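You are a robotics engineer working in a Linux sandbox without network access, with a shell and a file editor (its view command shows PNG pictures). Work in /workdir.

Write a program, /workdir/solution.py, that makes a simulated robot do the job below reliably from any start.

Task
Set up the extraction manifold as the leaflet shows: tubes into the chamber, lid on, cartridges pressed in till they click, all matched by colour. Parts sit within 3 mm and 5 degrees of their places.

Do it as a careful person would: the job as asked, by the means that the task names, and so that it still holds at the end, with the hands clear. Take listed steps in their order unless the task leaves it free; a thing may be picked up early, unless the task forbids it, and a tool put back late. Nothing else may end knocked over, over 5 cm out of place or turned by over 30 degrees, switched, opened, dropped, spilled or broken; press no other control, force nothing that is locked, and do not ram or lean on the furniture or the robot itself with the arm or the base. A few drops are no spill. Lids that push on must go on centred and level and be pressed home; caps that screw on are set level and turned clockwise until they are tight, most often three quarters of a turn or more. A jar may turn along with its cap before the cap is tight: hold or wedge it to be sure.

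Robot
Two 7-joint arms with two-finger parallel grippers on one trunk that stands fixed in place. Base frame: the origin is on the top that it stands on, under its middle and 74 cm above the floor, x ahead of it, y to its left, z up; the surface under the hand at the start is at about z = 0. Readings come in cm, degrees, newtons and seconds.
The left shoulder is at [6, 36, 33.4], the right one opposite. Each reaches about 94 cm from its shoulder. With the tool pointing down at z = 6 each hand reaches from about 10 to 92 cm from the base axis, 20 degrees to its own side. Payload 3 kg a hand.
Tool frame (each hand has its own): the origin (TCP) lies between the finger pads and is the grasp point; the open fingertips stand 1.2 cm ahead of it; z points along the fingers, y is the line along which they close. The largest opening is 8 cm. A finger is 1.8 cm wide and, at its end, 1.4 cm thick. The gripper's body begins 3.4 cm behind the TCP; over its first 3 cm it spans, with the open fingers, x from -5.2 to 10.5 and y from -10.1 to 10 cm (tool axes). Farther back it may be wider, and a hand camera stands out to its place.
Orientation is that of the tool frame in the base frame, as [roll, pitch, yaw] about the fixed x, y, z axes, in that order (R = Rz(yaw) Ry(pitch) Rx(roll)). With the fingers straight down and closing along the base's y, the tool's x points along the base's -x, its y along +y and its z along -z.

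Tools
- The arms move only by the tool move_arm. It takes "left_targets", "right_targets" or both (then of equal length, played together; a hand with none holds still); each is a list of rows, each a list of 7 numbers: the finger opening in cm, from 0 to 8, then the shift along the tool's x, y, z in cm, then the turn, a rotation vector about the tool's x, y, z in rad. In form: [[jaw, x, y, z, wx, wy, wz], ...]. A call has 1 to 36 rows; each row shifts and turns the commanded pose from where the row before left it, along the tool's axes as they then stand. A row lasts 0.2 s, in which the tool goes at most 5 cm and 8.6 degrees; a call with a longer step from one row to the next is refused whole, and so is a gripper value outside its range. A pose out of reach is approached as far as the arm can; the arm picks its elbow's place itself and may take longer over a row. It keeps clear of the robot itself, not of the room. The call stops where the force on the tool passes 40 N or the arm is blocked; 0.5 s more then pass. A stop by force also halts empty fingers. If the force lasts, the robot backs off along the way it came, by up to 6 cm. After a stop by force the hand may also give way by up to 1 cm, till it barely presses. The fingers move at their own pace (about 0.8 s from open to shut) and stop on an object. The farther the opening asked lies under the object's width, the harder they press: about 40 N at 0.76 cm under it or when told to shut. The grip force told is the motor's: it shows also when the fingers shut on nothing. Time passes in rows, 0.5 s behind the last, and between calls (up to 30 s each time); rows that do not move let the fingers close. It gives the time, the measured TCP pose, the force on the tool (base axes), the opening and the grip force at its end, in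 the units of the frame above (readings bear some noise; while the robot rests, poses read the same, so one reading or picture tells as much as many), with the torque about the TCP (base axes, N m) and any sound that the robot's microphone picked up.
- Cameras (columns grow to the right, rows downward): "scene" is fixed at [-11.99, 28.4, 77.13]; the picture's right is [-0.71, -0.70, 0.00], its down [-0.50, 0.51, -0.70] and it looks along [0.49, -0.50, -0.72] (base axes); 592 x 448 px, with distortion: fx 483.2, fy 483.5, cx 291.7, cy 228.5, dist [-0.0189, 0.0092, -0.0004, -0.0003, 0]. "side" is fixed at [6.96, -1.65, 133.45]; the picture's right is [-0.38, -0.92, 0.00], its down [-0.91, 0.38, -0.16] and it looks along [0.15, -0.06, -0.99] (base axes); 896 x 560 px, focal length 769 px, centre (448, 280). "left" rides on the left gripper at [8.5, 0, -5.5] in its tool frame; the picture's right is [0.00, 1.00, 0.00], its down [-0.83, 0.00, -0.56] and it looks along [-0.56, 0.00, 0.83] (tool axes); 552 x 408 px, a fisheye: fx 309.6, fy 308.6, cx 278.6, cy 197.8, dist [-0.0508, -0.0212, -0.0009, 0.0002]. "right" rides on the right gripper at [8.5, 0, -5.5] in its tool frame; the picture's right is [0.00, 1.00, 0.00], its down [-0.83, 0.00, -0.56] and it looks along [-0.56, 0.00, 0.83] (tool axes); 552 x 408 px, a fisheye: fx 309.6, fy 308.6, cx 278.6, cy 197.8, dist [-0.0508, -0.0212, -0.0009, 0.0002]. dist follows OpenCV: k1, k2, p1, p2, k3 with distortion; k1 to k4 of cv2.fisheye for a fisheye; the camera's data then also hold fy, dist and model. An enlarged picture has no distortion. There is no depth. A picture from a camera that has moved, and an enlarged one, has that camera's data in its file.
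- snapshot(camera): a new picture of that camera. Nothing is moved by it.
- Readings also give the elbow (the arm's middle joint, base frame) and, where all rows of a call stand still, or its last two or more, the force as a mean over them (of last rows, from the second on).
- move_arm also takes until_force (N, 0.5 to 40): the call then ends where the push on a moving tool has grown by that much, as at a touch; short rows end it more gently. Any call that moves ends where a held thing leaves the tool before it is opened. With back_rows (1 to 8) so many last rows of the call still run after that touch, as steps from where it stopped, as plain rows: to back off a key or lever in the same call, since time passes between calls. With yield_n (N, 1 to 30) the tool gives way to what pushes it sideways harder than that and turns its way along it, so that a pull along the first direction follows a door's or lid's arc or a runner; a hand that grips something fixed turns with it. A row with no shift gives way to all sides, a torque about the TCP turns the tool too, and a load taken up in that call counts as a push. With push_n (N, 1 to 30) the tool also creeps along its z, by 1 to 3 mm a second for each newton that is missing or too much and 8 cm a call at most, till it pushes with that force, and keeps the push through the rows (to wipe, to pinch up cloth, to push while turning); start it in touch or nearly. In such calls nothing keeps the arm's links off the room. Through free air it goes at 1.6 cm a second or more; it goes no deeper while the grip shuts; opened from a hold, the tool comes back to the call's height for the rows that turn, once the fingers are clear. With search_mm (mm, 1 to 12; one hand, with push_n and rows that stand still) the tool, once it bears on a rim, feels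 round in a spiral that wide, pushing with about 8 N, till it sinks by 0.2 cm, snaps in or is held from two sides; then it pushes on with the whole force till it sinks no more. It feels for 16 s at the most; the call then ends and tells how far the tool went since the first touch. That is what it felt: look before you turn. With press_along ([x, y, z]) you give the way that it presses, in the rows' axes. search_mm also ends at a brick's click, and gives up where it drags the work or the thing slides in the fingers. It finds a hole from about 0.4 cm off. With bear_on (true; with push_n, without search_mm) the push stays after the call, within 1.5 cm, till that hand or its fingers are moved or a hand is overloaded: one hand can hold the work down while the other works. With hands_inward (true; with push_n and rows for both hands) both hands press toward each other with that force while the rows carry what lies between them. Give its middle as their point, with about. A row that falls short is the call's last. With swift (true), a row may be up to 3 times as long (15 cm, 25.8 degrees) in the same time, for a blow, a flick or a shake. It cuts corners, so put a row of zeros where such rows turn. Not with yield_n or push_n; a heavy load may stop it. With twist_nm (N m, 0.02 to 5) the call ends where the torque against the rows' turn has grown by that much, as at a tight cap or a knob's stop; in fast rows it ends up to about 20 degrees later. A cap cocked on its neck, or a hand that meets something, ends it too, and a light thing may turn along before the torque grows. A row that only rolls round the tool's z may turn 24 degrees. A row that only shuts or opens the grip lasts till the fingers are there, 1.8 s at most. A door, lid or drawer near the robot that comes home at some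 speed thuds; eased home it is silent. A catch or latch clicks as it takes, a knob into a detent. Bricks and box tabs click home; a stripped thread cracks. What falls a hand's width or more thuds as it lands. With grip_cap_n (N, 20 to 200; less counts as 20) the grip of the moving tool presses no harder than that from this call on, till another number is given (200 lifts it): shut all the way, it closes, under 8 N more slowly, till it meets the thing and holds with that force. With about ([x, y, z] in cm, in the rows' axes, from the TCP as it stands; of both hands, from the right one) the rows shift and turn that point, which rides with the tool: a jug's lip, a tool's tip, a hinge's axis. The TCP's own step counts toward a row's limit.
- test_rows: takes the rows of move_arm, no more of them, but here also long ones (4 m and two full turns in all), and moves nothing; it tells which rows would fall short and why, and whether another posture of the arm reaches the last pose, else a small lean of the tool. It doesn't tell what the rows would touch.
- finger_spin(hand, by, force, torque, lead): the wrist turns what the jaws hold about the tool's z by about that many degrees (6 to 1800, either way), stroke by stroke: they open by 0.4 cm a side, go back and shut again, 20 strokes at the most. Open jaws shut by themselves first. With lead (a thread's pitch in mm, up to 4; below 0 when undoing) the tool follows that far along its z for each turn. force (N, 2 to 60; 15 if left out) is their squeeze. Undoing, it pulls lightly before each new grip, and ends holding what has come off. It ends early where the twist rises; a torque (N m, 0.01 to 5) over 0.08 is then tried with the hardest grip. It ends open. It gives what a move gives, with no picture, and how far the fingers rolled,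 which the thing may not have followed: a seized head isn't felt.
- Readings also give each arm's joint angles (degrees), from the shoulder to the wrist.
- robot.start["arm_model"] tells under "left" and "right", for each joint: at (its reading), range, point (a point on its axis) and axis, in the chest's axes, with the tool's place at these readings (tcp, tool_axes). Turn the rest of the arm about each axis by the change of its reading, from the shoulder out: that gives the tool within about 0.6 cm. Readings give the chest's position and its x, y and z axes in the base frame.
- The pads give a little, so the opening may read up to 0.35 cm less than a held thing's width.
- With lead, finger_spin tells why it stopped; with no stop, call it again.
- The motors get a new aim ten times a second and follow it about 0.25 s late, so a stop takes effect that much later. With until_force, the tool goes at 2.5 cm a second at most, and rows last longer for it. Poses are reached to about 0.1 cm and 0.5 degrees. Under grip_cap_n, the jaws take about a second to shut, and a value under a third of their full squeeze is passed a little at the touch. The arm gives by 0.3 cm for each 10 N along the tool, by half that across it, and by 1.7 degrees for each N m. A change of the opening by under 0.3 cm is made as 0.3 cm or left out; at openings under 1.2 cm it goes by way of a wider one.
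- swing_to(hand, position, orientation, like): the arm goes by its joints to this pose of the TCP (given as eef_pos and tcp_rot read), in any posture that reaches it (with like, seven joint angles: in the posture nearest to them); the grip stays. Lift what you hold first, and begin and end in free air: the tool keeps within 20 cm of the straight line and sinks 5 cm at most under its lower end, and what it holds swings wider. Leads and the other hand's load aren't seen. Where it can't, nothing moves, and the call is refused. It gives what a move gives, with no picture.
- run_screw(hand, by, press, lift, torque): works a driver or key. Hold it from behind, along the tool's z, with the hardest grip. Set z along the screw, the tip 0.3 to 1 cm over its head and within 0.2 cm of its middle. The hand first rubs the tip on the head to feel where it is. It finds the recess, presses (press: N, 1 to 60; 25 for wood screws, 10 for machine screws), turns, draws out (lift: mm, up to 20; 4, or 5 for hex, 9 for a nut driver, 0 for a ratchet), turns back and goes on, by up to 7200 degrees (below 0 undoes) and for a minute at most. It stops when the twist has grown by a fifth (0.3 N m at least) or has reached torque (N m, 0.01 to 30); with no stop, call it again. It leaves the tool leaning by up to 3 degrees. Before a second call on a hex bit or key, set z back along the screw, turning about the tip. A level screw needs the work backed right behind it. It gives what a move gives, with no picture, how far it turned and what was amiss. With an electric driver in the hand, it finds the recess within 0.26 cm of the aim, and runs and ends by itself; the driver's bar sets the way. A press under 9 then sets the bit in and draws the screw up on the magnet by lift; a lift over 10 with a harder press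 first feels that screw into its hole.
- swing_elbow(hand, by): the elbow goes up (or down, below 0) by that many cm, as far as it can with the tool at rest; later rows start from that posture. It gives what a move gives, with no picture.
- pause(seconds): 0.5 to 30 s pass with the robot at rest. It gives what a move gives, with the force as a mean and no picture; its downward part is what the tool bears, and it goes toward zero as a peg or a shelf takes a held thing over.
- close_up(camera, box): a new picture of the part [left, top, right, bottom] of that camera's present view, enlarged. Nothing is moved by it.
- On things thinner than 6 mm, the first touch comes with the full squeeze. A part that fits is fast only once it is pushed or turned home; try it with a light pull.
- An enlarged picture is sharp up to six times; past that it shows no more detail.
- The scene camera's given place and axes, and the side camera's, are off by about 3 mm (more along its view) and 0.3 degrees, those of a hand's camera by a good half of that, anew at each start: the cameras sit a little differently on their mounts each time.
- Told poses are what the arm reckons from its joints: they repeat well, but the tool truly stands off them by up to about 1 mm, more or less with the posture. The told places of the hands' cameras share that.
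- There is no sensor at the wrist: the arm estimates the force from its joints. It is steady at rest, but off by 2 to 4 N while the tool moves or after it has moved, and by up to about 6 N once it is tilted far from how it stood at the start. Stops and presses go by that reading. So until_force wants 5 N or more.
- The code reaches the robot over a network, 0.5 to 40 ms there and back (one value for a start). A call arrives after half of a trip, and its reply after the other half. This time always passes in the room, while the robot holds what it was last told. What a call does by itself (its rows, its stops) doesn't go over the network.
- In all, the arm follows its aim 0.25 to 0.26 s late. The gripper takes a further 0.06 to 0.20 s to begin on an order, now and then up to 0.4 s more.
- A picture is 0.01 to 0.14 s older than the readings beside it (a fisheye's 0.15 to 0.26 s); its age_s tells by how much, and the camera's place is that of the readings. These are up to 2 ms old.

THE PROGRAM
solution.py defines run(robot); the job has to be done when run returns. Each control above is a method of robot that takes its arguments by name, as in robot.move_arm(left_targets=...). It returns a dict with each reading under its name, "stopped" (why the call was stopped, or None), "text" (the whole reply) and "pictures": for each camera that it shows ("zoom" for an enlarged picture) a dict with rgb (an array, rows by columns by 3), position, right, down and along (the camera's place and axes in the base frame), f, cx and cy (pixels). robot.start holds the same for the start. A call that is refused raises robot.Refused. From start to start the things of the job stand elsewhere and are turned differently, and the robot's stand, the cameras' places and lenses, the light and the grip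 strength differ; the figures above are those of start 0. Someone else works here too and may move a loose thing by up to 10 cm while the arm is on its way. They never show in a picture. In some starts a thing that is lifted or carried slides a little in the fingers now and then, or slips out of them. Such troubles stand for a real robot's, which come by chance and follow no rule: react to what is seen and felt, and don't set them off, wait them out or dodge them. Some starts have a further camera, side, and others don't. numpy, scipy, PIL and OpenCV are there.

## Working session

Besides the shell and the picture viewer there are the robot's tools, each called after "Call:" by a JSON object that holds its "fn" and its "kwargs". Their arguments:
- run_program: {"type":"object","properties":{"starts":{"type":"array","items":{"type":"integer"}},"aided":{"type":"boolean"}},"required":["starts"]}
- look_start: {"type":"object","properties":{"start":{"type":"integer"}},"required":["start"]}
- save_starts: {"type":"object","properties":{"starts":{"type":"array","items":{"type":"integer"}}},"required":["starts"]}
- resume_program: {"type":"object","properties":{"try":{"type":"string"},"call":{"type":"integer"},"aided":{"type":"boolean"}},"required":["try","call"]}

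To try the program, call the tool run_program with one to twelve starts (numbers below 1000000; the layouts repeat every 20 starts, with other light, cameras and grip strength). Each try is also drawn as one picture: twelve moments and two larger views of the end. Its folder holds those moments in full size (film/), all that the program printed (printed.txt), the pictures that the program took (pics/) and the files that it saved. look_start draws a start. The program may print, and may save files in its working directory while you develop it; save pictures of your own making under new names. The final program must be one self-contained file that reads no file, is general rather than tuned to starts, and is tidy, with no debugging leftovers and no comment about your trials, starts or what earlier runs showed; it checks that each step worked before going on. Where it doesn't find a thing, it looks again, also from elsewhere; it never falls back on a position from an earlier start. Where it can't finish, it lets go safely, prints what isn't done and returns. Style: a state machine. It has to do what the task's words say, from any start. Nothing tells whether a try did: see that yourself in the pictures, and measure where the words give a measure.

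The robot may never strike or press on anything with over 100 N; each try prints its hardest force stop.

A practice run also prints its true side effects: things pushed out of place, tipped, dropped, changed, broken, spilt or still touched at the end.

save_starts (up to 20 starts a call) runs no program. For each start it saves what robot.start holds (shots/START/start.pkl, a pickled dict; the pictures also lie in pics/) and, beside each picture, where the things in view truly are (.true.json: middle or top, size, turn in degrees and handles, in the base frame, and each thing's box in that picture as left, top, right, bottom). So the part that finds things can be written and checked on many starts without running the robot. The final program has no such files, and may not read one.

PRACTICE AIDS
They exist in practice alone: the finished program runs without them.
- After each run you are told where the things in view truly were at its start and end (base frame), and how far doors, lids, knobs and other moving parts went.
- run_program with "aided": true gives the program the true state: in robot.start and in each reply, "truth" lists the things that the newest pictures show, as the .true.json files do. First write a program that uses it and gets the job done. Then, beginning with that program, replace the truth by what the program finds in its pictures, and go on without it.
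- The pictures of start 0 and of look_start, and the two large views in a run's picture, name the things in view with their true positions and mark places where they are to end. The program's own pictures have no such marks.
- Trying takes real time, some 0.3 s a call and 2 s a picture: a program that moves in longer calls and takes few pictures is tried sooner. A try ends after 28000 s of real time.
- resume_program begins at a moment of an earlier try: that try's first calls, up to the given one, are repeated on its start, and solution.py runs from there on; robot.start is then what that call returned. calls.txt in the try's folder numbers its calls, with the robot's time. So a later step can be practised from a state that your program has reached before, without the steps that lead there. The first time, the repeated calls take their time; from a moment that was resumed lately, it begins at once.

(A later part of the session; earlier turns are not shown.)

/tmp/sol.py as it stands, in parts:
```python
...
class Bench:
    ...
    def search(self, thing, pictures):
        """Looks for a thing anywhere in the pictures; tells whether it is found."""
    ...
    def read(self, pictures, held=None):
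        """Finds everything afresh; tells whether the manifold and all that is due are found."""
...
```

```bash
cd /workdir; cat src/k_job.py
```

```text
# --------------------------------------------------------------------------- the job

State = enum.Enum('State', 'PREPARE SURVEY CHOOSE INSPECT FETCH SET_DOWN HAND_OVER ALIGN LOWER '
                           'FEEL PRESS LIFT_OFF LET_GO WITHDRAW CHECK RESEAT RECOVER GIVE_UP '
                           'FINISH END')
SETBACKS_A_PART, SETBACKS_IN_ALL = 7, 24
SWINGS = sorted(itertools.product(range(-4, 5), (-1, 0, 1)),  # pitch and roll, the least first
                key=lambda swing: np.hypot(swing[0] / 1.8, swing[1]))
PRESSES = (20, 1.0), (30, 1.5), (36, 3.0)  # force, and how far past the seat the hand aims


class Job:
    """The state machine. Each state is a method that gives the next state or raises Trouble."""

    def __init__(self, robot):
        readings = dict(robot.start)
        self.arms = [Arm(robot, hand, readings) for hand in ('right', 'left')]
        self.bench = Bench()
        self.planner = Planner(self.bench, self.arms)
        self.pilot = Pilot(self.bench, self.planner)
        self.arm = self.part = self.pick = self.spin = None
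        self.pictures, self.presses, self.in_doubt = [], [], True
        self.rounds = itertools.cycle(SURVEY_ROUNDS)
        self.setbacks, self.entries = collections.Counter(), collections.Counter()
        self.attempt = 0

    def run(self):
        state = State.PREPARE
        while state is not State.END:
            self.entries[state, self.part] += 1
            self.attempt = self.entries[state, self.part]
            try:
                state = getattr(self, state.name.lower())()
            except Exception as trouble:
                print(f'{state.name.lower()}: {trouble}')
                state = self.after_trouble(state, trouble)
        left = [part.name for part in self.bench.parts if part not in self.bench.done]
        print('Not done: ' + ', '.join(left) + '.' if left else 'The manifold is set up.')

    def after_trouble(self, state, trouble):
        if state in (State.GIVE_UP, State.FINISH):
            return State(state.value + 1)
        if isinstance(trouble, OutOfReach):
            self.planner.shun(trouble.arm, trouble.pose)
        self.in_doubt |= not isinstance(trouble, OutOfReach)
        self.setbacks[self.part] += 1
        spent = (self.setbacks[self.part] > SETBACKS_A_PART
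                 or sum(self.setbacks.values()) > SETBACKS_IN_ALL)
        return State.GIVE_UP if spent else State.RECOVER

    @property
    def loaded(self):
        return next((arm for arm in self.arms if arm.part is not None), None)

    def prepare(self):
        """Both hands go up and out of the way."""
        for arm in self.arms:
            arm.follow([raised(arm.pose, max(0.0, 48 - arm.pose[2, 3]))])
        for arm in sorted(self.arms, key=lambda arm: -arm.side * arm.pose[1, 3]):
            self.pilot.park(arm)
        return State.SURVEY

    def survey(self):
        """Looks over the whole bench, and again from elsewhere while something is missing."""
        bench, loaded, pictures = self.bench, self.loaded, []
        for _ in SURVEY_ROUNDS:
            view = next(self.rounds)
            for arm in [loaded] if loaded else sorted(self.arms, key=lambda arm: arm.parked):
                pictures += self.pilot.overview(arm, *view)
            if bench.read(pictures, loaded and loaded.part):
                break
        else:
            bench.decoys.clear()
        if bench.lost:
            raise Trouble('the chamber is not found')
        self.in_doubt = False
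        return State.CHOOSE

    def choose(self):
        """Goes on with what is held, or plans the easiest part of the step that is due."""
        if self.loaded:
            self.arm = self.loaded
            if from_the_top(inv(self.arm.held)):
                return State.ALIGN
            return State.SET_DOWN if self.pick.regrip else State.HAND_OVER
        due = self.bench.due()
        if not due:
            return State.FINISH
        found = [part for part in due if part.pose is not None]
        for part in found:
            if self.bench.in_place(part):
                self.part = part
                return State.CHECK
        for group in ([part for part in found if part.pose[2, 2] > 0.8], found):
            self.pick = cheapest([self.planner.pick(part) for part in group])[1]
            if self.pick is not None:
                self.arm, self.part = self.pick.arm, self.pick.part
                return State.INSPECT
        self.part = (found or due)[0]
        if found:
            self.planner.dare()
        raise Trouble(f'the {self.part.name} ' + ('cannot be reached' if found else 'is not found'))

    def confirm(self, thing, pictures, within):
        """Measures a thing anew; it has to be about where it was."""
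        before = apply(thing.pose, thing.MIDDLE)
        if (not self.bench.locate(thing, pictures)
                or np.linalg.norm(apply(thing.pose, thing.MIDDLE) - before) > within):
            raise Unseen(f'the {thing.name} is not where it was')

    def inspect(self):
        """Measures the part from close by, and for a lying one also what lies round it."""
        bench, part = self.bench, self.part
        lying = not from_the_top(self.pick.grip)
        hover = self.planner.aloft(drawn_back(part.pose @ self.pick.grip, RUN_UP), hand_skin(8.0))
        self.pictures = self.pilot.two_views(self.arm, hover, apply(part.pose, part.skin),
                                             4.0 if lying else 1.5)
        if not (bench.locate(part, self.pictures) or lying and bench.search(part, self.pictures)):
            if lying:
                bench.decoys[part].append(cylinder(4, 0, 3, *apply(part.pose, part.MIDDLE)[:2]))
            raise Trouble(f'the {part.name} is not where it was')
        if bench.in_place(part):
            return State.CHECK
        if lying:
            for thing in (bench.tray, *bench.due()):
                if thing is not part and thing.pose is not None:
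                    bench.locate(thing, self.pictures)
            self.pick = self.planner.pick(part)[1]
            if self.pick is None:
                self.planner.dare()
                raise Trouble(f'the {part.name} cannot be reached')
            self.arm = self.pick.arm
        return State.FETCH

    def take(self):
        """Comes down on the part, looks once more, and shuts the fingers on it."""
        arm, part, grip, opening, width, _ = self.pick
        tool = part.pose @ grip
        start = raised(drawn_back(tool, RUN_UP), 1.0)
        self.pilot.travel(arm, self.planner.aloft(start, hand_skin(opening)), opening)
        arm.rehearse(start, drawn_back(tool, RUN_UP), tool)
        try:
            arm.creep(start)
            picture = arm.look(apply(part.pose, part.skin))
            if self.attempt % 3:
                self.confirm(part, [picture], 0.6)
            self.confirm(part, self.pictures + [picture], 0.6)
            tool = part.pose @ grip
            arm.creep(drawn_back(tool, RUN_UP), tool)
            arm.grasp(part, width)
        except Trouble:
            self.planner.shun(arm, tool)
            raise

    def fetch(self):
        """Takes the part and lifts it, unless it is a cartridge that only lacks its click."""
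        self.take()
        if isinstance(self.part, Cartridge) and self.bench.in_place(self.part, 1.0):
            self.presses = list(PRESSES)
            return State.PRESS
        self.arm.follow([raised(self.arm.pose, 3.0)], 0.6)
        self.pilot.rise(self.arm)
        return State.CHOOSE

    def set_down(self):
        """Lays what is held on a clear part of the bench."""
        arm = self.loaded
        tool = self.planner.clear_spot(arm)
        if tool is None:
            raise Trouble(f'there is no room to put the {arm.part.name} down')
        self.pilot.travel(arm, self.planner.aloft(tool, arm.skin()))
        arm.creep(raised(tool, 1.2))
        arm.press(1.8, 5, 0.1)
        arm.release(min(8.0, arm.width + 1.4))
        arm.creep(raised(arm.pose, 3.0))
        if self.attempt > 4:
            raise Trouble(f'no good grip on the {self.part.name} is found')
        return State.CHOOSE

    def hand_over(self):
        """The other hand takes the rod from the top, as it has to be held to go in."""
        giver, taker, rod = self.arm, self.planner.other(self.arm), self.part
        grip = self.planner.receiving(taker, rod)[1]
        poses = None if grip is None else self.planner.meeting(giver, rod, giver.held, grip)[1]
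        if poses is None or self.attempt % 3 == 0:
            return State.SET_DOWN
        giving, taking = poses
        grip = inv(giving @ giver.held) @ taking
        self.pilot.travel(giver, giving)
        self.pilot.travel(taker, drawn_back(taking, STAND_OFF), rod.OPEN_TO_TAKE, alone=False)
        pictures = []
        for arm, other, back in ((giver, taker, None), (taker, giver, None), (taker, giver, 3.2)):
            if back is not None:
                self.measure_offered(rod, pictures, (0.3, 0.15, 0.3, 1, 4, 1))
                taker.creep(drawn_back(rod.pose @ grip, back))
            pictures.append(arm.look(apply(rod.pose, rod.skin)))
            pictures[-1].blockers += other.body()
        self.measure_offered(rod, pictures[1:], (0.15, 0.15, 0.15, 1, 1, 1))
        taker.creep(drawn_back(rod.pose @ grip, RUN_UP), rod.pose @ grip)
        taker.grasp(rod, rod.WIDTH)
        giver.release(rod.OPEN_TO_TAKE)
        giver.follow([drawn_back(giver.pose, STAND_OFF)], 1.0)
        return State.CHOOSE

    def measure_offered(self, rod, pictures, slack):
        pose, share, hits = fit(rod, rod.pose, pictures, slack, reach=0.7)
        if not rod.agrees(pose, share, hits, pictures):
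            raise Trouble(f'the {rod.name} is not seen in the other hand')
        rod.pose = pose

    def aim(self, height):
        """The tool's pose that holds the part this high over its seat."""
        seat = self.bench.seat(self.part)
        return raised(seat @ turn('z', self.spin) @ inv(self.arm.held), height)

    def sight(self, within):
        """Measures the held part and the manifold in one picture."""
        arm, part, base = self.arm, self.part, self.bench.base()
        picture = arm.look(np.vstack([apply(thing.pose, thing.skin) for thing in (part, base)]))
        arm.refit(picture, self.bench.chamber.screens())
        self.confirm(base, [picture], within)

    def align(self):
        """Carries the part to the manifold and lines it up just over its seat."""
        arm, part = self.arm, self.part
        self.spin = self.planner.placing(arm, part, arm.held)[1]
        if self.spin is None or self.attempt % 6 == 0:
            return State.SET_DOWN
        self.pilot.travel(arm, self.planner.aloft(self.aim(part.VANTAGE), arm.skin()))
        self.sight(1.0)
        arm.rehearse(self.aim(0))
        arm.creep(self.aim(arm.part.pose[2, 3] - self.bench.seat(part)[2, 3]), self.aim(part.POISE))
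        for _ in range(3):
            if part is self.bench.lid:
                arm.refit(arm.look(apply(part.pose, part.skin)))
            else:
                self.sight(0.4)
            seat = self.bench.seat(part)
            foot = apply(inv(seat) @ part.pose, part.FOOT)
            if np.hypot(*foot[:2]) < part.TOLERANCE and tilt_between(part.pose, seat) < part.SKEW:
                break
            arm.creep(self.aim(part.POISE + 0.3), self.aim(part.POISE))
        return State.FEEL if isinstance(part, Cartridge) else State.LOWER

    def height(self):
        return self.part.pose[2, 3] - self.bench.seat(self.part)[2, 3]

    def lower(self):
        """Lowers a tube or the lid until it touches, and pushes it down the rest of the way."""
        arm, part = self.arm, self.part
        if not arm.press(self.height() + 0.9, 6, 0.2)['stopped'] or self.height() > part.ENTERED:
            return State.LIFT_OFF
        if part is self.bench.lid or self.height() > 0.15:
            arm.press(self.height() + 1.2, part.PUSH, 0.1)
        return State.LET_GO if self.height() < part.SEATED else State.LIFT_OFF

    def tap(self, pose):
        """Sets the cartridge's tip down lightly under a pose; gives the height where it stops."""
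        lifted = raised(self.arm.pose, 0.25)
        over = raised(pose, lifted[2, 3] - pose[2, 3])
        self.arm.follow([lifted, over, over], 0.5)
        self.arm.press(self.height() + 0.3, 10, 0.07)
        return self.height()

    def feel(self):
        """Taps the rim of the port, then swings the tip about its middle till it sinks in."""
        arm, poised = self.arm, self.arm.pose
        arm.clicked, self.presses = False, list(PRESSES)
        rim = self.tap(poised @ shift(0, 0.42, 0))
        for pitch, roll in SWINGS if 0.62 < rim < 1.1 else ():
            sunk = rim - self.tap(poised @ turn('y', pitch) @ turn('x', roll))
            if arm.clicked or sunk > 0.15:
                return State.PRESS
            if sunk < -0.2:
                break
        return State.LET_GO if arm.clicked else State.LIFT_OFF

    def press(self):
        """Rights the cartridge about its tip and presses it, harder each time, till it clicks.

        A tip that has entered the port sticks there, and drawing it back would lift the lid.
        """
        arm, part, deep = self.arm, self.part, self.height() < 0.15
        if arm.clicked:
            return State.LET_GO
        with contextlib.suppress(Unseen):
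            self.sight(0.4)
        port = apply(self.bench.seat(part), part.FOOT) + self.height() * UP
        if deep and np.linalg.norm(apply(part.pose, part.FOOT) - port) > 0.55:
            return State.LIFT_OFF
        if not self.presses:
            return State.LET_GO if self.bench.in_place(part, 0.7) else State.LIFT_OFF
        tilt = np.cross(unit(part.pose[:3, 3] - port), UP)
        if np.linalg.norm(tilt) > 0.015 and 0.25 < self.height() < 0.75:
            arm.follow([shift(*port) @ twist(np.r_[0, 0, 0, tilt]) @ shift(*-port) @ arm.pose])
        force, further = self.presses.pop(0)
        arm.press(self.height() + further, force, 0.07)
        return State.PRESS

    def lift_off(self):
        """Lifts a part that has missed its seat, to line it up anew."""
        self.arm.follow([raised(self.arm.pose, 1.0 + max(0.0, -self.height()))], 0.5)
        if self.attempt % 3 == 0:
            raise Trouble(f'the {self.part.name} does not go in')
        return State.ALIGN

    def let_go(self):
        """Opens the fingers; round a cartridge they first sink, so as not to drag its flange."""
        arm, part = self.arm, self.part
        self.bench.placed.add(part)
        if part.SINK:
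            arm.release(part.WIDTH + 0.2)
            arm.follow([raised(arm.pose, -part.SINK)])
        arm.release(part.OPEN_TO_LEAVE)
        return State.WITHDRAW

    def withdraw(self):
        """Lifts the open fingers away; if a flange comes along, they go back and step aside."""
        arm, part, low = self.arm, self.part, self.arm.pose
        if isinstance(part, Cartridge) and self.attempt % 4:
            rest = raised(self.bench.seat(part), max(0.0, self.height()))
            arm.creep(raised(low, rest[2, 3] - low[2, 3] - 0.42))
            pictures = [arm.look(apply(rest, part.skin))]
            pose, share, hits = fit(part, raised(rest, 0.15), pictures, NEAR_SEAT)
            if part.agrees(pose, share, hits, pictures) and pose[2, 3] - rest[2, 3] > 0.13:
                aside = np.clip((inv(arm.pose) @ pose)[1, 3], -0.5, 0.5)
                arm.follow([low, low @ shift(0, aside, 0)], 0.3)
                return State.WITHDRAW
        arm.creep(raised(low, 3.7))
        return State.CHECK

    def check(self):
        """Looks whether the part sits in its place now that the hand has let go."""
        bench, part, base = self.bench, self.part, self.bench.base()
        view = self.planner.viewpoint(part)
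        if view is None:
            raise Trouble(f'the {part.name} cannot be looked at')
        points = np.vstack([apply(thing.pose, thing.skin) for thing in (part, base)])
        pictures = self.pictures = self.pilot.two_views(*view, points)
        if part is not bench.lid:
            self.confirm(base, pictures, 1.0)
        if base is bench.lid:
            bench.put(base, fit(base, base.pose, pictures, NEAR_SEAT, bench.occluders(base))[0])
        part.pose, share, hits = fit(part, bench.seat(part), pictures, NEAR_SEAT,
                                     bench.occluders(part))
        if not (part.agrees(part.pose, 1.2 * share, hits, pictures) and bench.in_place(part)):
            raise Trouble(f'the {part.name} does not sit in its place')
        bench.done.add(part)
        bench.put(part, part.pose if part is bench.lid else bench.seat(part))
        self.planner.daring = 0.0
        return State.RESEAT if base is bench.lid and base.perched() else State.CHOOSE

    def reseat(self):
        """Draws the lid off the rim into its seat, with its highest cartridge as a handle."""
        bench, lid = self.bench, self.bench.lid
        part = self.part = max(bench.done & set(bench.cartridges), key=lambda c: c.pose[2, 3])
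        bench.done.remove(part)
        self.pick = self.planner.pick(part)[1]
        if self.pick is None or self.attempt > 4:
            raise Trouble('the lid rests on the rim')
        arm = self.arm = self.pick.arm
        self.take()
        port = PLACES[part.colour], 0, 0
        way = apply(bench.seat(lid), port) - apply(lid.pose, port)
        arm.follow([shift(*1.25 * way[:2], 0) @ arm.pose], 0.1)
        arm.press(0.6 - way[2], 15, 0.07)
        arm.follow([shift(*-0.25 * way[:2], 0) @ arm.pose], 0.1)
        bench.put(lid, bench.seat(lid))
        return State.LET_GO

    def recover(self):
        """Draws the hands clear, so that the bench can be looked over again."""
        for arm in sorted(self.arms, key=lambda arm: arm.part is not None):
            if not arm.parked:
                if arm.part is None:
                    arm.follow([drawn_back(arm.pose, 3.5)], 1.0)
                self.pilot.park(arm)
        return State.SURVEY if self.in_doubt else State.CHOOSE

    def give_up(self):
        self.recover()
        if self.loaded:
            self.set_down()
        return State.FINISH

    def finish(self):
        for arm in self.arms:
            if arm.part is None:
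                self.pilot.park(arm)
        return State.END


def run(robot):
    Job(robot).run()
```

```bash
cd /workdir; grep -n -i -E "snap|click|WITHDRAW|PRESS|LET_GO|CHECK" runs/037_start139/log.txt | sed -n 1,120p | cut -c1-220
```

```text
330:== LET_GO yellow tube #62 real 231
332:== WITHDRAW yellow tube #63 real 233
334:== CHECK yellow tube #64 real 234
382:== LET_GO green tube #98 real 309
384:== WITHDRAW green tube #99 real 311
386:== CHECK green tube #100 real 312
431:== LET_GO blue tube #131 real 370
433:== WITHDRAW blue tube #132 real 371
435:== CHECK blue tube #133 real 373
479:== LET_GO red tube #164 real 433
481:== WITHDRAW red tube #165 real 435
483:== CHECK red tube #166 real 436
531:== LET_GO lid #202 real 506
533:== WITHDRAW lid #203 real 507
535:== CHECK lid #204 real 509
587:== PRESS green cartridge #244 real 603
596:   #248 t375 l  n22 {'until_force': 20} [27.91  4.36 17.37] F [-2.3, -1.2, -0.8] w 1.45  stopped in row 22 (left hand): the force on the tool changed by as much as was asked; the commanded pose now l snap
597:== PRESS green cartridge #248 real 623
599:== LET_GO green cartridge #248 real 623
603:== WITHDRAW green cartridge #251 real 625
608:== CHECK green cartridge #255 real 630
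683:== PRESS yellow cartridge #306 real 776
691:== PRESS yellow cartridge #309 real 790
698:   #312 t469 l  n26 {'until_force': 30} [24.53  6.38 17.38] F [-1.8, -3.5, 0.8] w 1.45  stopped in row 21 (left hand): the force on the tool changed by as much as was asked; the commanded pose now l snap
699:== PRESS yellow cartridge #312 real 807
701:== LET_GO yellow cartridge #312 real 807
705:== WITHDRAW yellow cartridge #315 real 811
710:== CHECK yellow cartridge #319 real 815
785:== PRESS red cartridge #374 real 990
792:   #377 t590 r  n23 {'until_force': 20} [21.1   8.7  17.15] F [-2.7, -2.1, 15.3] w 1.47   snap
794:== PRESS red cartridge #378 real 1010
796:== LET_GO red cartridge #378 real 1010
800:== WITHDRAW red cartridge #381 real 1012
805:== WITHDRAW red cartridge #385 real 1017
810:== WITHDRAW red cartridge #389 real 1021
815:== CHECK red cartridge #393 real 1025
964:== PRESS blue cartridge #493 real 1355
1005:== PRESS blue cartridge #516 real 1436
1033:== PRESS blue cartridge #531 real 1502
1043:== PRESS blue cartridge #535 real 1519
1052:   #539 t896 r  n26 {'until_force': 30} [31.24  2.25 17.2 ] F [-2.5, 1.4, 3.0] w 1.45  stopped in row 25 (right hand): the force on the tool changed by as much as was asked; the commanded pose now  snap
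1053:== PRESS blue cartridge #539 real 1542
1055:== LET_GO blue cartridge #539 real 1542
1059:== WITHDRAW blue cartridge #542 real 1545
1064:== CHECK blue cartridge #546 real 1549
```

```bash
cd /workdir; ls runs/037_start139 | head -30; cat runs/037_start139/printed.txt | head -20; cat dev/hooks.py
```

```text
calls.txt
film
film.png
fits.pkl
log.txt
p104.pkl
p107.pkl
p110.pkl
p113.pkl
p118.pkl
p12.pkl
p126.pkl
p130.pkl
p137.pkl
p140.pkl
p143.pkl
p146.pkl
p15.pkl
p151.pkl
p159.pkl
p163.pkl
p170.pkl
p173.pkl
p177.pkl
p18.pkl
p180.pkl
p185.pkl
p193.pkl
p197.pkl
p200.pkl
The manifold is set up.


# ---- DEV HOOKS
import pickle, time, os
np.set_printoptions(precision=2, suppress=True, linewidth=200)
_LOG = open('log.txt', 'w'); _T0 = time.time(); _D = dict(n=0, job=None, truth={}, calls=0)
def _log(*a): print(*a, file=_LOG, flush=True)
def _pp(T): return f"[{T[0,3]:.2f} {T[1,3]:.2f} {T[2,3]:.2f}|z {T[0,2]:.3f} {T[1,2]:.3f} {T[2,2]:.2f}|yaw {yaw_of(T):.1f}]"
_TN = {Tube: ('collection tube', (0, 0, -3.75)), Cartridge: ('extraction cartridge', (0, 0, -3.65)), Lid: ('manifold lid', (0, 0, 1.8)), Chamber: ('manifold chamber', (1.75, 0, 4.8))}
def _truth(thing, pose):
    if type(thing) not in _TN: return ''
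    name, m = _TN[type(thing)]; c = apply(pose, m); v = _D['truth'].get(name)
    if not v: return ''
    x = min(v, key=lambda x: np.linalg.norm(c - x['centre']))
    return f"ERR {c - x['centre']} tilt {tilt_between(pose, np.eye(4)):.1f}/{x['tilt']}"
_call = Arm.call
def _hcall(self, control, **k):
    f = getattr(self.robot, control)
    class P:
        Refused = self.robot.Refused
    def g(**k):
        r = f(**k); _D['calls'] += 1
        if control != 'pause':
            rows = k.get(self.hand + '_targets', [])
            _log(f"   #{_D['calls']} t{r['clock']:.0f} {self.hand[0]} {control if control!='move_arm' else ''} n{len(rows)}", {a: b for a, b in k.items() if 'targets' not in a} or '', np.array(r[self.hand + '_eef_pos']), 'F', r[self.hand + '_ft_force'], 'w', r[self.hand + '_grip_width'], 'q' + str([round(v) for v in r[self.hand + '_joint angles']]).replace(' ', '') if len(rows) > 7 and len(k) == 1 or not rows else '', (r['stopped'] or '')[:110], r.get('heard') or '')
        return r
    robot = self.robot; self.robot = P(); setattr(self.robot, control, g)
    try: return _call(self, control, **k)
    finally: self.robot = robot
Arm.call = _hcall
def _hzoom(self, window):
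    if not self.still: self.call('pause', seconds=0.5)
    r = self.robot.close_up(camera=self.hand, box=window); _D['calls'] += 1
    if r.get('truth'):
        _D['truth'] = {}
        for x in r['truth']: _D['truth'].setdefault(x['name'], []).append(x)
    z = dict(r['pictures']['zoom']); z['n'] = _D['calls']; z['truth'] = r.get('truth')
    return z
Arm.zoom = _hzoom
_pinit = Picture.__init__
def _hpinit(self, data, *a, **k):
    _pinit(self, data, *a, **k); self.n = data['n']; self.data = data; self.gains = a[1]
Picture.__init__ = _hpinit
def _save(p):
    if not os.path.exists(f'p{p.n}.pkl'):
        pickle.dump(dict(jpg=cv2.imencode('.jpg', p.data['rgb'], [cv2.IMWRITE_JPEG_QUALITY, 97, cv2.IMWRITE_JPEG_SAMPLING_FACTOR, cv2.IMWRITE_JPEG_SAMPLING_FACTOR_444])[1], data={a: p.data[a] for a in ('f', 'cx', 'cy', 'truth')}, pose=p.pose, gains=p.gains, blockers=[(s.pose, s.half, s.radius) for s in p.blockers]), open(f'p{p.n}.pkl', 'wb'))
_fit = fit; _FITS = []
def fit(thing, guess, pictures, slack, solids=(), reach=0.5):
    r = _fit(thing, guess, pictures, slack, solids, reach)
    for p in pictures: _save(p)
    if not _D.get('quiet'):
        name = getattr(thing, 'name', 'pads'); d = gap(guess, r[0])
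        _log(f"  fit{len(_FITS)} {name} p{[p.n for p in pictures]} share {r[1]:.2f} hits {r[2]:.0f} moved {d[0]:.2f}/{d[1]:.1f}", _pp(r[0]), _truth(thing, r[0]))
        _FITS.append(dict(name=name, guess=guess, pics=[p.n for p in pictures], slack=slack, solids=[(s.pose, s.half, s.radius) for s in solids], reach=reach, result=r, state=_D.get('state'), tool={a.hand: a.pose for a in _D['job'].arms}))
        pickle.dump(_FITS, open('fits.pkl', 'wb'))
    return r
_read = Bench.read
def _hread(self, pictures, *a):
    _D['quiet'] = True; t = time.time(); r = _read(self, pictures, *a); _D['quiet'] = False
    _log(f'  read {[p.n for p in pictures]} {time.time()-t:.0f}s')
    for th in self.things: _log('    ', th.name, None if th.pose is None else _pp(th.pose))
    return r
Bench.read = _hread
def _wrap(name):
    f = getattr(Job, name)
    def g(self):
        _D['job'] = self; _D['state'] = name
        _log(f"== {name.upper()} {getattr(self.part, 'name', '')} #{_D['calls']} real {time.time()-_T0:.0f}")
        try: r = f(self)
        except Trouble as e: _log('!! TROUBLE', name, e); raise
        except Exception: _log('!! CRASH', name, __import__('traceback').format_exc()); raise
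        if r in (State.INSPECT, State.FETCH):
            k = self.pick; m = inv(k.grip)[:3, 2]
            _log(f"  pick {k.part.name} {k.arm.hand} tilt {np.degrees(np.arctan2(-m[0], -m[2])):.0f} depth {-k.grip[2,3]:.1f} open {k.opening} regrip {k.regrip}", _pp(k.part.pose @ k.grip))
        return r
    setattr(Job, name, g)
for _s in list(State)[:-1]: _wrap(_s.name.lower())
_sweep = Pilot.sweep
def _hsweep(self, arm, goal, posture):
    _sweep(self, arm, goal, posture); d = gap(arm.pose, goal)
    if np.abs(arm.joints - posture).max() > 20 or d[0] > 0.4 or d[1] > 3: _log('  POSTURE want', posture.round(), 'got', arm.joints.round(), _pp(goal), f'off {d[0]:.1f}/{d[1]:.0f}')
Pilot.sweep = _hsweep
_height = Job.height
def _hheight(self):
    h = _height(self); _log(f'  height {h:.2f}'); return h
Job.height = _hheight
_refit = Arm.refit
def _hrefit(self, picture, screens=()):
    _D['quiet'] = True; before = self.held
    try: _refit(self, picture, screens)
    finally: _D['quiet'] = False
    h = self.held; ax = h[:3, 2]; fit(self.part, self.part.pose, [picture], [0.01] * 6, screens, reach=0.1)
    _log(f"  inhand x {h[0,3]-self.taken[0,3]:+.2f} z {h[2,3]-self.taken[2,3]:+.2f} turned {gap(h, self.taken)[1]:.1f}")
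Arm.refit = _hrefit
def _hrehearse(self, *poses):
    r = self.robot.test_rows(**{self.hand + '_targets': self.rows(poses, 3.0)[:36]}); _D['calls'] += 1
    if 'fall short' in r['text']:
        _log('  REHEARSE', r['text'][:400]); raise OutOfReach(self, poses[-1])
Arm.rehearse = _hrehearse
```

```bash
cd /workdir; sed -n 712,830p runs/037_start139/log.txt | cut -c1-230; sed -n 1040,1085p runs/037_start139/log.txt | cut -c1-230
```

```text
   #321 t479 l  n9  [28.76  3.87 24.31] F [-1.5, -2.3, 0.6] w 7.96 q[52,-19,3,154,1,46,-68]  
   #324 t481 l  n3  [20.28  9.31 24.24] F [-0.7, -1.2, -0.9] w 7.96   
  fit327 lid p[323, 326] share 0.93 hits 185 moved 0.10/0.2 [26.24 5.45 8.94|z -0.001 0.001 1.00|yaw -31.4] 
  fit328 lid p[323, 326] share 0.93 hits 186 moved 0.03/0.4 [26.23 5.43 8.93|z 0.001 0.009 1.00|yaw -31.4] 
  fit329 yellow cartridge p[323, 326] share 0.85 hits 163 moved 0.11/0.8 [24.52 6.45 18.99|z -0.001 -0.005 1.00|yaw -31.4] 
== CHOOSE yellow cartridge #326 real 821
  pick red cartridge left tilt 90 depth 5.9 open 2.8 regrip False [31.82 -30.13 2.16|z -0.062 0.023 -1.00|yaw -20.5]
== INSPECT red cartridge #326 real 831
   #327 t495 l  n18  [ 30.25 -34.95  24.38] F [0.1, -0.8, -0.6] w 7.96 q[65,45,8,64,-3,73,-128]  
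   #330 t498 l  n3  [ 33.84 -25.5   24.31] F [-1.2, 0.5, -0.5] w 7.96   
  fit330 red cartridge p[329, 332] share 0.90 hits 144 moved 0.32/0.6 [26.45 -27.79 1.92|z -0.935 0.347 0.08|yaw 155.4] 
  fit331 red cartridge p[329, 332] share 0.90 hits 144 moved 0.00/0.0 [26.45 -27.79 1.92|z -0.935 0.347 0.08|yaw 155.4] 
  fit332 red cartridge p[329, 332] share 0.44 hits 87 moved 0.07/0.5 [30.94 -29.45 1.49|z 0.934 -0.347 -0.09|yaw 155.9] 
  fit333 tray p[329, 332] share 0.71 hits 43 moved 0.09/0.2 [24.20 -19.85 -0.04|z 0.000 -0.001 1.00|yaw -95.1] 
  fit334 tray p[329, 332] share 0.63 hits 21 moved 0.11/0.0 [24.30 -19.86 -0.02|z 0.000 -0.001 1.00|yaw 84.9] 
  fit335 blue cartridge p[329, 332] share 0.00 hits 0 moved 0.00/0.0 [28.05 -8.52 1.11|z -0.993 -0.112 0.05|yaw -177.8] 
  fit336 blue cartridge p[329, 332] share 0.00 hits 0 moved 0.00/0.0 [32.81 -7.99 0.88|z 0.993 0.112 -0.05|yaw -177.8] 
  pick red cartridge left tilt 90 depth 4.8 open 2.8 regrip False [30.98 -29.47 2.20|z -0.071 0.026 -1.00|yaw -20.4]
== FETCH red cartridge #332 real 853
   #333 t508 l  n2  [ 31.21 -29.63  22.43] F [-0.3, -1.5, -1.0] w 2.83   
   #335 t515 l  n34 {'until_force': 9} [ 30.96 -29.42   5.64] F [0.3, -1.8, 0.8] w 2.83   
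  fit337 red cartridge p[337] share 0.80 hits 63 moved 0.21/1.9 [26.65 -27.78 1.85|z -0.935 0.352 0.04|yaw 152.3] 
  fit338 red cartridge p[337] share 0.48 hits 46 moved 0.06/1.3 [31.19 -29.48 1.62|z 0.935 -0.349 -0.07|yaw 154.7] 
  fit339 red cartridge p[329, 332, 337] share 0.73 hits 174 moved 0.24/1.3 [26.41 -27.77 1.80|z -0.936 0.345 0.07|yaw 154.8] 
  fit340 red cartridge p[329, 332, 337] share 0.40 hits 116 moved 0.15/2.1 [30.89 -29.39 1.34|z 0.935 -0.341 -0.10|yaw 156.5] 
   #338 t518 l  n8 {'until_force': 9} [ 30.9  -29.46   2.13] F [-1.5, -1.6, 1.3] w 2.83   
   #339 t520 l  n1 {'grip_cap_n': 20} [ 30.86 -29.48   2.14] F [-1.5, -1.7, 1.3] w 1.45   
   #340 t521 l  n1 {'grip_cap_n': 200} [ 30.86 -29.48   2.14] F [-1.5, -1.8, 1.5] w 1.43   
   #341 t523 l  n6  [ 30.85 -29.47   5.18] F [-0.2, 0.1, -0.8] w 1.43   
   #342 t526 l  n12  [ 30.82 -29.45  22.49] F [-0.2, -1.3, -1.2] w 1.43 q[62,34,8,85,-2,64,-131]  
== CHOOSE red cartridge #342 real 880
== HAND_OVER red cartridge #342 real 880
   #343 t531 l  n21  [35.03 -9.04 28.  ] F [-1.7, -2.2, -2.3] w 1.43 q[61,-6,-4,146,5,10,-7]  
   #344 t537 r  n22  [ 39.15 -16.3   32.25] F [-2.1, 0.3, 1.4] w 3.17 q[21,-14,-14,144,51,85,-104]  
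  fit341 red cartridge p[346, 348] share 0.68 hits 97 moved 0.08/1.2 [37.18 -12.87 29.82|z 0.433 -0.761 0.48|yaw -59.9] 
   #349 t541 r  n6 {'until_force': 9} [ 37.96 -14.28  30.7 ] F [-3.0, -0.2, 1.5] w 3.17   
  fit342 red cartridge p[348, 351] share 0.75 hits 131 moved 0.03/0.2 [37.17 -12.85 29.82|z 0.429 -0.762 0.49|yaw -59.9] 
   #352 t544 r  n7 {'until_force': 9} [ 36.58 -11.79  29.18] F [-3.6, -0.2, 2.3] w 3.17   
   #353 t545 r  n1 {'grip_cap_n': 20} [ 36.58 -11.78  29.17] F [-3.6, -0.1, 2.4] w 1.54   
   #354 t546 r  n1 {'grip_cap_n': 200} [ 36.58 -11.78  29.17] F [-3.5, -0.1, 2.4] w 1.54   
   #355 t547 l  n1  [35.03 -9.05 28.01] F [-1.6, -2.2, -2.1] w 3.22   
   #356 t549 l  n6  [33.5  -6.42 33.15] F [-1.5, -1.9, -0.9] w 3.22   
== CHOOSE red cartridge #356 real 922
== ALIGN red cartridge #356 real 922
   #357 t555 l  n30  [40.95 52.32 63.93] F [-0.9, -0.6, -0.1] w 3.22 q[19,-36,-26,104,-18,98,17]  
  POSTURE want [-25. -30.   0. 105.   0.  95.   0.] got [ 19. -36. -26. 104. -18.  98.  17.] [40.94 52.32 63.93|z 0.157 0.073 -0.98|yaw -155.0] off 0.0/0
   #358 t557 l swing_to n0 {'hand': 'left', 'position': [40.93888653300104, 52.31693343432849, 63.93152563452614], 'orientation': [179.99999999999997, 9.999999999999975, -155.0], 'like': [-25.0, -30.0, 0.0, 105.0, 0.0, 95.0, 0.0]}
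   #359 t560 r  n13  [21.08  8.75 26.95] F [-0.5, 0.7, 1.5] w 1.54 q[41,-10,30,138,6,51,-37]  
  POSTURE want [ 66.  -8.   5. 138.   1.  51. -33.] got [ 41. -10.  30. 138.   6.  51. -37.] [21.11 8.66 26.97|z -0.001 -0.007 -1.00|yaw -76.4] off 0.1/0
  fit343 red cartridge p[361] share 0.78 hits 62 moved 0.00/0.0 [21.14 8.70 28.39|z -0.003 -0.004 1.00|yaw 103.8] 
  inhand x +0.03 z -0.06 turned 0.5
  fit344 lid p[361] share 0.88 hits 78 moved 0.08/0.0 [26.17 5.48 8.97|z -0.000 0.000 1.00|yaw -31.4] 
   #363 t566 r  n18 {'until_force': 9} [21.05  8.56 18.95] F [-1.9, -0.6, 1.0] w 1.54   
  fit345 red cartridge p[365] share 0.76 hits 60 moved 0.00/0.0 [21.06 8.56 20.40|z -0.003 0.010 1.00|yaw 103.3] 
  inhand x -0.00 z -0.04 turned 0.2
  fit346 lid p[365] share 0.96 hits 80 moved 0.05/0.1 [26.20 5.47 8.96|z -0.000 0.000 1.00|yaw -31.3] 
   #366 t568 r  n2 {'until_force': 9} [21.06  8.59 18.92] F [-1.5, 0.1, -0.5] w 1.54   
  fit347 red cartridge p[368] share 0.76 hits 60 moved 0.00/0.0 [21.06 8.56 20.34|z -0.001 0.001 1.00|yaw 103.8] 
  inhand x +0.00 z -0.04 turned 0.3
  fit348 lid p[368] share 0.96 hits 81 moved 0.04/0.0 [26.19 5.47 8.96|z -0.000 0.000 1.00|yaw -31.3] 
== FEEL red cartridge #368 real 961
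   #369 t571 r  n3  [20.57  8.53 19.16] F [-1.6, -0.9, 1.6] w 1.54   
  height 1.58
   #370 t575 r  n27 {'until_force': 10} [20.65  8.54 18.44] F [-1.6, -1.4, 1.4] w 1.54  stopped in row 18 (right hand): the force on the tool changed by as much as was asked; the commanded pose now  
  height 0.86
   #371 t576 r  n3  [21.05  8.52 18.69] F [-2.8, -0.3, 0.7] w 1.54   
  height 1.11
   #372 t579 r  n21 {'until_force': 10} [21.03  8.59 18.45] F [-2.0, 0.1, 1.1] w 1.54  stopped in row 10 (right hand): the force on the tool changed by as much as was asked; the commanded pose now  
  height 0.87
   #373 t580 r  n3  [21.04  8.58 18.68] F [-0.8, -0.3, 0.5] w 1.54   
  height 1.10
   #374 t583 r  n20 {'until_force': 10} [21.06  8.6  18.09] F [-2.7, -0.6, 1.2] w 1.54  stopped in row 14 (right hand): the force on the tool changed by as much as was asked; the commanded pose now  
  height 0.51
== PRESS red cartridge #374 real 990
  height 0.51
  fit349 red cartridge p[376] share 0.81 hits 65 moved 0.00/0.0 [21.06 8.61 19.58|z 0.004 -0.017 1.00|yaw 103.8] 
  inhand x -0.04 z -0.11 turned 0.6
  fit350 lid p[376] share 0.98 hits 78 moved 0.05/0.1 [26.19 5.44 8.95|z -0.000 -0.000 1.00|yaw -31.2] 
  height 0.58
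  height 0.58
   #377 t590 r  n23 {'until_force': 20} [21.1   8.7  17.15] F [-2.7, -2.1, 15.3] w 1.47   snap
   #378 t591 r  n2  [21.05  8.64 17.17] F [-0.1, 1.5, 1.3] w 1.47   
== PRESS red cartridge #378 real 1010
  height -0.34
== LET_GO red cartridge #378 real 1010
   #379 t592 r  n1  [21.06  8.52 17.14] F [-0.5, 0.8, 0.9] w 1.77   
   #380 t593 r  n1  [21.05  8.52 16.93] F [-1.0, -0.5, 1.5] w 1.77   
   #381 t594 r  n1  [21.05  8.53 16.89] F [-0.7, 0.2, 1.8] w 2.78   
== WITHDRAW red cartridge #381 real 1012
  height -0.34
   #382 t595 r  n4 {'until_force': 9} [21.01  8.63 18.56] F [-1.9, 0.2, 1.0] w 2.78   
  fit351 red cartridge p[384] share 0.81 hits 77 moved 0.13/0.5 [21.04 8.67 19.13|z 0.008 0.000 1.00|yaw -31.2] 
   #385 t598 r  n7  [21.04  8.55 16.88] F [-1.9, -0.3, 1.1] w 2.78   
== WITHDRAW red cartridge #385 real 1017
  height -0.34
   #386 t600 r  n4 {'until_force': 9} [21.1   8.55 18.57] F [-2.2, 0.2, 1.5] w 2.78   
  fit352 red cartridge p[388] share 0.82 hits 78 moved 0.13/0.4 [21.05 8.67 19.14|z 0.007 -0.000 1.00|yaw -31.2] 
   #389 t603 r  n7  [21.02  8.54 16.95] F [-1.5, -1.1, 0.7] w 2.78   
== WITHDRAW red cartridge #389 real 1021
  height -0.34
   #390 t604 r  n4 {'until_force': 9} [21.   8.5 18.6] F [-1.6, 0.5, 1.0] w 2.78   
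  fit353 red cartridge p[392] share 0.81 hits 77 moved 0.14/0.4 [21.05 8.68 19.13|z 0.007 0.001 1.00|yaw -31.2] 
   #393 t607 r  n5 {'until_force': 9} [20.98  8.6  20.6 ] F [-1.3, 0.4, 1.1] w 2.78   
== CHECK red cartridge #393 real 1025
   #394 t608 r  n2  [20.98  8.57 22.27] F [-1.2, 0.9, 1.2] w 2.78   
   #395 t610 r  n9  [16.75 11.19 24.3 ] F [-1.0, -0.2, 0.5] w 7.98 q[40,-5,38,137,4,47,16]  
  POSTURE want [ 73.  -4.   4. 138.   0.  46.  18.] got [ 40.  -5.  38. 137.   4.  47.  16.] [16.78 11.14 24.25|z 0.000 0.000 -1.00|yaw -121.2] off 0.1/0
   #398 t612 r  n3  [25.34  5.92 24.2 ] F [-2.4, 0.0, 1.1] w 7.98   
  POSTURE want [ 62.  -7.   3. 142.   1.  46.   6.] got [ 35.  -8.  30. 142.   6.  46.   2.] [25.33 5.96 24.25|z 0.000 0.000 -1.00|yaw -121.2] off 0.1/0
  fit354 lid p[397, 400] share 0.89 hits 138 moved 0.09/0.1 [26.14 5.40 8.94|z -0.001 -0.000 1.00|yaw -31.2] 
  fit355 lid p[397, 400] share 0.90 hits 138 moved 0.06/0.6 [26.18 5.42 8.90|z -0.007 -0.007 1.00|yaw -31.3] 
  fit356 red cartridge p[397, 400] share 0.84 hits 162 moved 0.28/1.2 [21.03 8.66 19.13|z -0.001 0.013 1.00|yaw -31.3] 
== CHOOSE red cartridge #400 real 1032
  pick blue cartridge right tilt 135 depth 3.6 open 8.0 regrip True [31.72 -8.25 1.72|z -0.067 0.167 -0.98|yaw -84.1]
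== INSPECT blue cartridge #400 real 1034
   #401 t617 r  n11  [27.1  -9.58 24.84] F [-0.8, 1.0, -0.6] w 7.98 q[43,-34,6,165,18,45,-61]  
   #404 t620 r  n3  [36.96 -8.45 24.39] F [-2.0, 0.4, 1.7] w 7.98   
  fit357 blue cartridge p[403, 406] share 0.92 hits 143 moved 0.12/1.0 [27.96 -8.51 1.02|z -0.990 -0.123 0.06|yaw -176.8] 
  fit358 blue cartridge p[403, 406] share 0.52 hits 81 moved 0.11/0.2 [32.78 -7.94 0.82|z 0.991 0.123 -0.06|yaw -177.0] 
   #534 t885 r  n1  [31.21  2.32 17.83] F [-1.2, 2.1, 1.0] w 1.45   
  height 0.58
   #535 t888 r  n23 {'until_force': 20} [31.2   2.39 17.62] F [-3.0, -0.4, 0.5] w 1.45  stopped in row 15 (right hand): the force on the tool changed by as much as was asked; the commanded pose now  
== PRESS blue cartridge #535 real 1519
  height 0.37
  fit399 blue cartridge p[537] share 0.72 hits 54 moved 0.00/0.0 [31.23 2.38 19.32|z 0.001 -0.006 1.00|yaw 103.6] 
  inhand x +0.13 z -0.25 turned 4.2
  fit400 lid p[537] share 0.93 hits 67 moved 0.08/0.1 [26.16 5.33 8.99|z -0.000 -0.000 1.00|yaw -31.5] 
  height 0.28
  height 0.28
   #538 t890 r  n1  [31.23  2.2  17.61] F [-1.7, 1.9, 0.3] w 1.45   
  height 0.27
   #539 t896 r  n26 {'until_force': 30} [31.24  2.25 17.2 ] F [-2.5, 1.4, 3.0] w 1.45  stopped in row 25 (right hand): the force on the tool changed by as much as was asked; the commanded pose now  snap
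== PRESS blue cartridge #539 real 1542
  height -0.14
== LET_GO blue cartridge #539 real 1542
   #540 t897 r  n1  [31.27  2.17 17.2 ] F [-1.9, 0.2, 1.4] w 1.84   
   #541 t898 r  n1  [31.25  2.18 16.88] F [-3.2, -0.5, 1.1] w 1.84   
   #542 t899 r  n1  [31.25  2.18 16.88] F [-3.2, -0.4, 1.0] w 2.83   
== WITHDRAW blue cartridge #542 real 1545
  height -0.14
   #543 t900 r  n4 {'until_force': 9} [31.19  2.15 18.65] F [-2.2, 0.7, 0.6] w 2.83   
  fit401 blue cartridge p[545] share 0.84 hits 80 moved 0.22/2.2 [31.28 2.10 18.99|z 0.007 -0.038 1.00|yaw -31.4] 
   #546 t902 r  n4 {'until_force': 9} [31.27  2.21 20.61] F [-2.0, -0.6, 1.0] w 2.83   
== CHECK blue cartridge #546 real 1549
   #547 t903 r  n2  [31.26  2.2  22.3 ] F [-2.1, -0.2, 0.5] w 2.83   
   #548 t906 r  n9  [27.    4.85 24.28] F [-1.9, -0.7, 1.1] w 7.96 q[38,-9,25,142,5,46,0]  
  POSTURE want [ 61.  -8.   1. 142.   0.  46.   4.] got [ 38.  -9.  25. 142.   5.  46.   0.] [27.01 4.80 24.25|z 0.000 0.000 -1.00|yaw -121.5] off 0.1/0
   #551 t908 r  n3  [35.62 -0.53 24.19] F [-2.8, 1.3, 2.3] w 7.96   
  POSTURE want [ 52.  -7.  -2. 142.  -0.  46.  -8.] got [ 32.  -8.  18. 142.   4.  46. -11.] [35.54 -0.42 24.25|z 0.000 0.000 -1.00|yaw -121.5] off 0.1/0
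  fit402 lid p[550, 553] share 0.89 hits 112 moved 0.07/0.1 [26.13 5.36 8.94|z 0.000 -0.001 1.00|yaw -31.4] 
  fit403 lid p[550, 553] share 0.90 hits 113 moved 0.05/0.8 [26.14 5.40 8.91|z -0.004 -0.014 1.00|yaw -31.3] 
  fit404 blue cartridge p[550, 553] share 0.81 hits 154 moved 0.12/1.2 [31.29 2.07 19.01|z 0.001 -0.034 1.00|yaw -31.3] 
== CHOOSE blue cartridge #553 real 1556
== FINISH blue cartridge #553 real 1556
   #554 t914 r  n20  [ 40.54 -52.42  63.79] F [-0.9, 0.3, 0.5] w 7.96 q[-6,-32,-12,106,-8,95,7]  
   #555 t914 r  n1  [ 41.01 -52.26  63.94] F [-2.4, -0.6, 1.2] w 7.96   
```

```bash
cd /workdir; cat > /tmp/st.py <<'E'
import glob,re
out=[]
for f in sorted(glob.glob('runs/03[0-9]_start*/log.txt')+glob.glob('runs/028_start*/log.txt')):
    L=open(f).read().split('\n'); st=None; lid=None; lastpress=None
    for l in L:
        if l.startswith('=='): st=l.split()[1]
        if 'snap' in l: lastpress=l.strip()[:110]
        m=re.search(r'fit\d+ (\w+(?: \w+)?) p.*? \[(\S+) (\S+) (\S+)\|',l)
        if m and st=='CHECK':
            if m.group(1)=='lid': lid=float(m.group(4))
            elif 'cartridge' in m.group(1): out.append((float(m.group(4)),float(m.group(4))-lid,f,m.group(1),lastpress))
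out.sort(reverse=True)
for o in out[:12]: print('%.2f %.2f'%o[:2],*o[2:])
import numpy as np
z=np.array([o[0] for o in out]); print(len(z),np.percentile(z,[0,5,25,50,75,95,100]))
E
python3 /tmp/st.py; ls runs/037_start139 | grep -v pkl; tail -5 runs/037_start139/calls.txt | cut -c1-200
```

```text
19.56 10.31 runs/035_start121/log.txt red cartridge #601 t992 l  n22 {'until_force': 20} [24.67  2.28 17.2 ] F [-1.0, 2.9, 16.8] w 1.53   snap
19.53 10.29 runs/036_start133/log.txt red cartridge #413 t610 l  n22 {'until_force': 20} [36.63 10.32 17.47] F [-1.0, 0.0, 1.2] w 1.49  stopped in row 18 (left ha
19.52 10.47 runs/035_start121/log.txt red cartridge #601 t992 l  n22 {'until_force': 20} [24.67  2.28 17.2 ] F [-1.0, 2.9, 16.8] w 1.53   snap
19.52 10.27 runs/035_start122/log.txt red cartridge #439 t703 r  n21 {'until_force': 20} [36.63  3.87 17.58] F [-5.1, -2.8, 18.8] w 1.52   snap
19.51 10.44 runs/035_start122/log.txt red cartridge #439 t703 r  n21 {'until_force': 20} [36.63  3.87 17.58] F [-5.1, -2.8, 18.8] w 1.52   snap
19.50 10.29 runs/036_start122/log.txt red cartridge #480 t757 r  n22 {'until_force': 20} [36.57  4.03 17.58] F [-0.7, -0.8, 2.1] w 1.44  stopped in row 21 (right 
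19.40 10.14 runs/036_start128/log.txt yellow cartridge #291 t456 l  n21 {'until_force': 20} [35.82  2.67 17.58] F [-0.5, -0.6, 1.1] w 1.45  stopped in row 19 (left h
19.40 10.11 runs/036_start122/log.txt yellow cartridge #306 t470 l  n21 {'until_force': 20} [33.04  2.22 17.51] F [0.7, -1.4, 1.7] w 1.55  stopped in row 21 (left ha
19.39 10.30 runs/035_start122/log.txt yellow cartridge #302 t460 l  n25 {'until_force': 30} [32.87  2.13 17.45] F [-0.5, 0.2, -0.1] w 1.55  stopped in row 24 (left h
19.37 10.14 runs/035_start121/log.txt yellow cartridge #298 t481 l  n26 {'until_force': 30} [26.8   5.85 17.55] F [0.5, -2.0, 0.0] w 1.44  stopped in row 23 (left ha
19.13 10.23 runs/037_start139/log.txt red cartridge #377 t590 r  n23 {'until_force': 20} [21.1   8.7  17.15] F [-2.7, -2.1, 15.3] w 1.47   snap
19.10 10.07 runs/030_start111/log.txt green cartridge #341 t540 l  n21 {'until_force': 20} [22.24 -8.98 17.67] F [-2.5, 0.1, 0.9] w 1.55  stopped in row 21 (left ha
198 [18.9   18.95  18.99  19.01  19.03  19.166 19.56 ]
calls.txt
film
film.png
log.txt
pics
printed.txt
solution.py
551 908.0 s move_arm
552 909.0 s pause
553 909.0 s close_up
554 913.8 s move_arm
555 914.5 s move_arm
```

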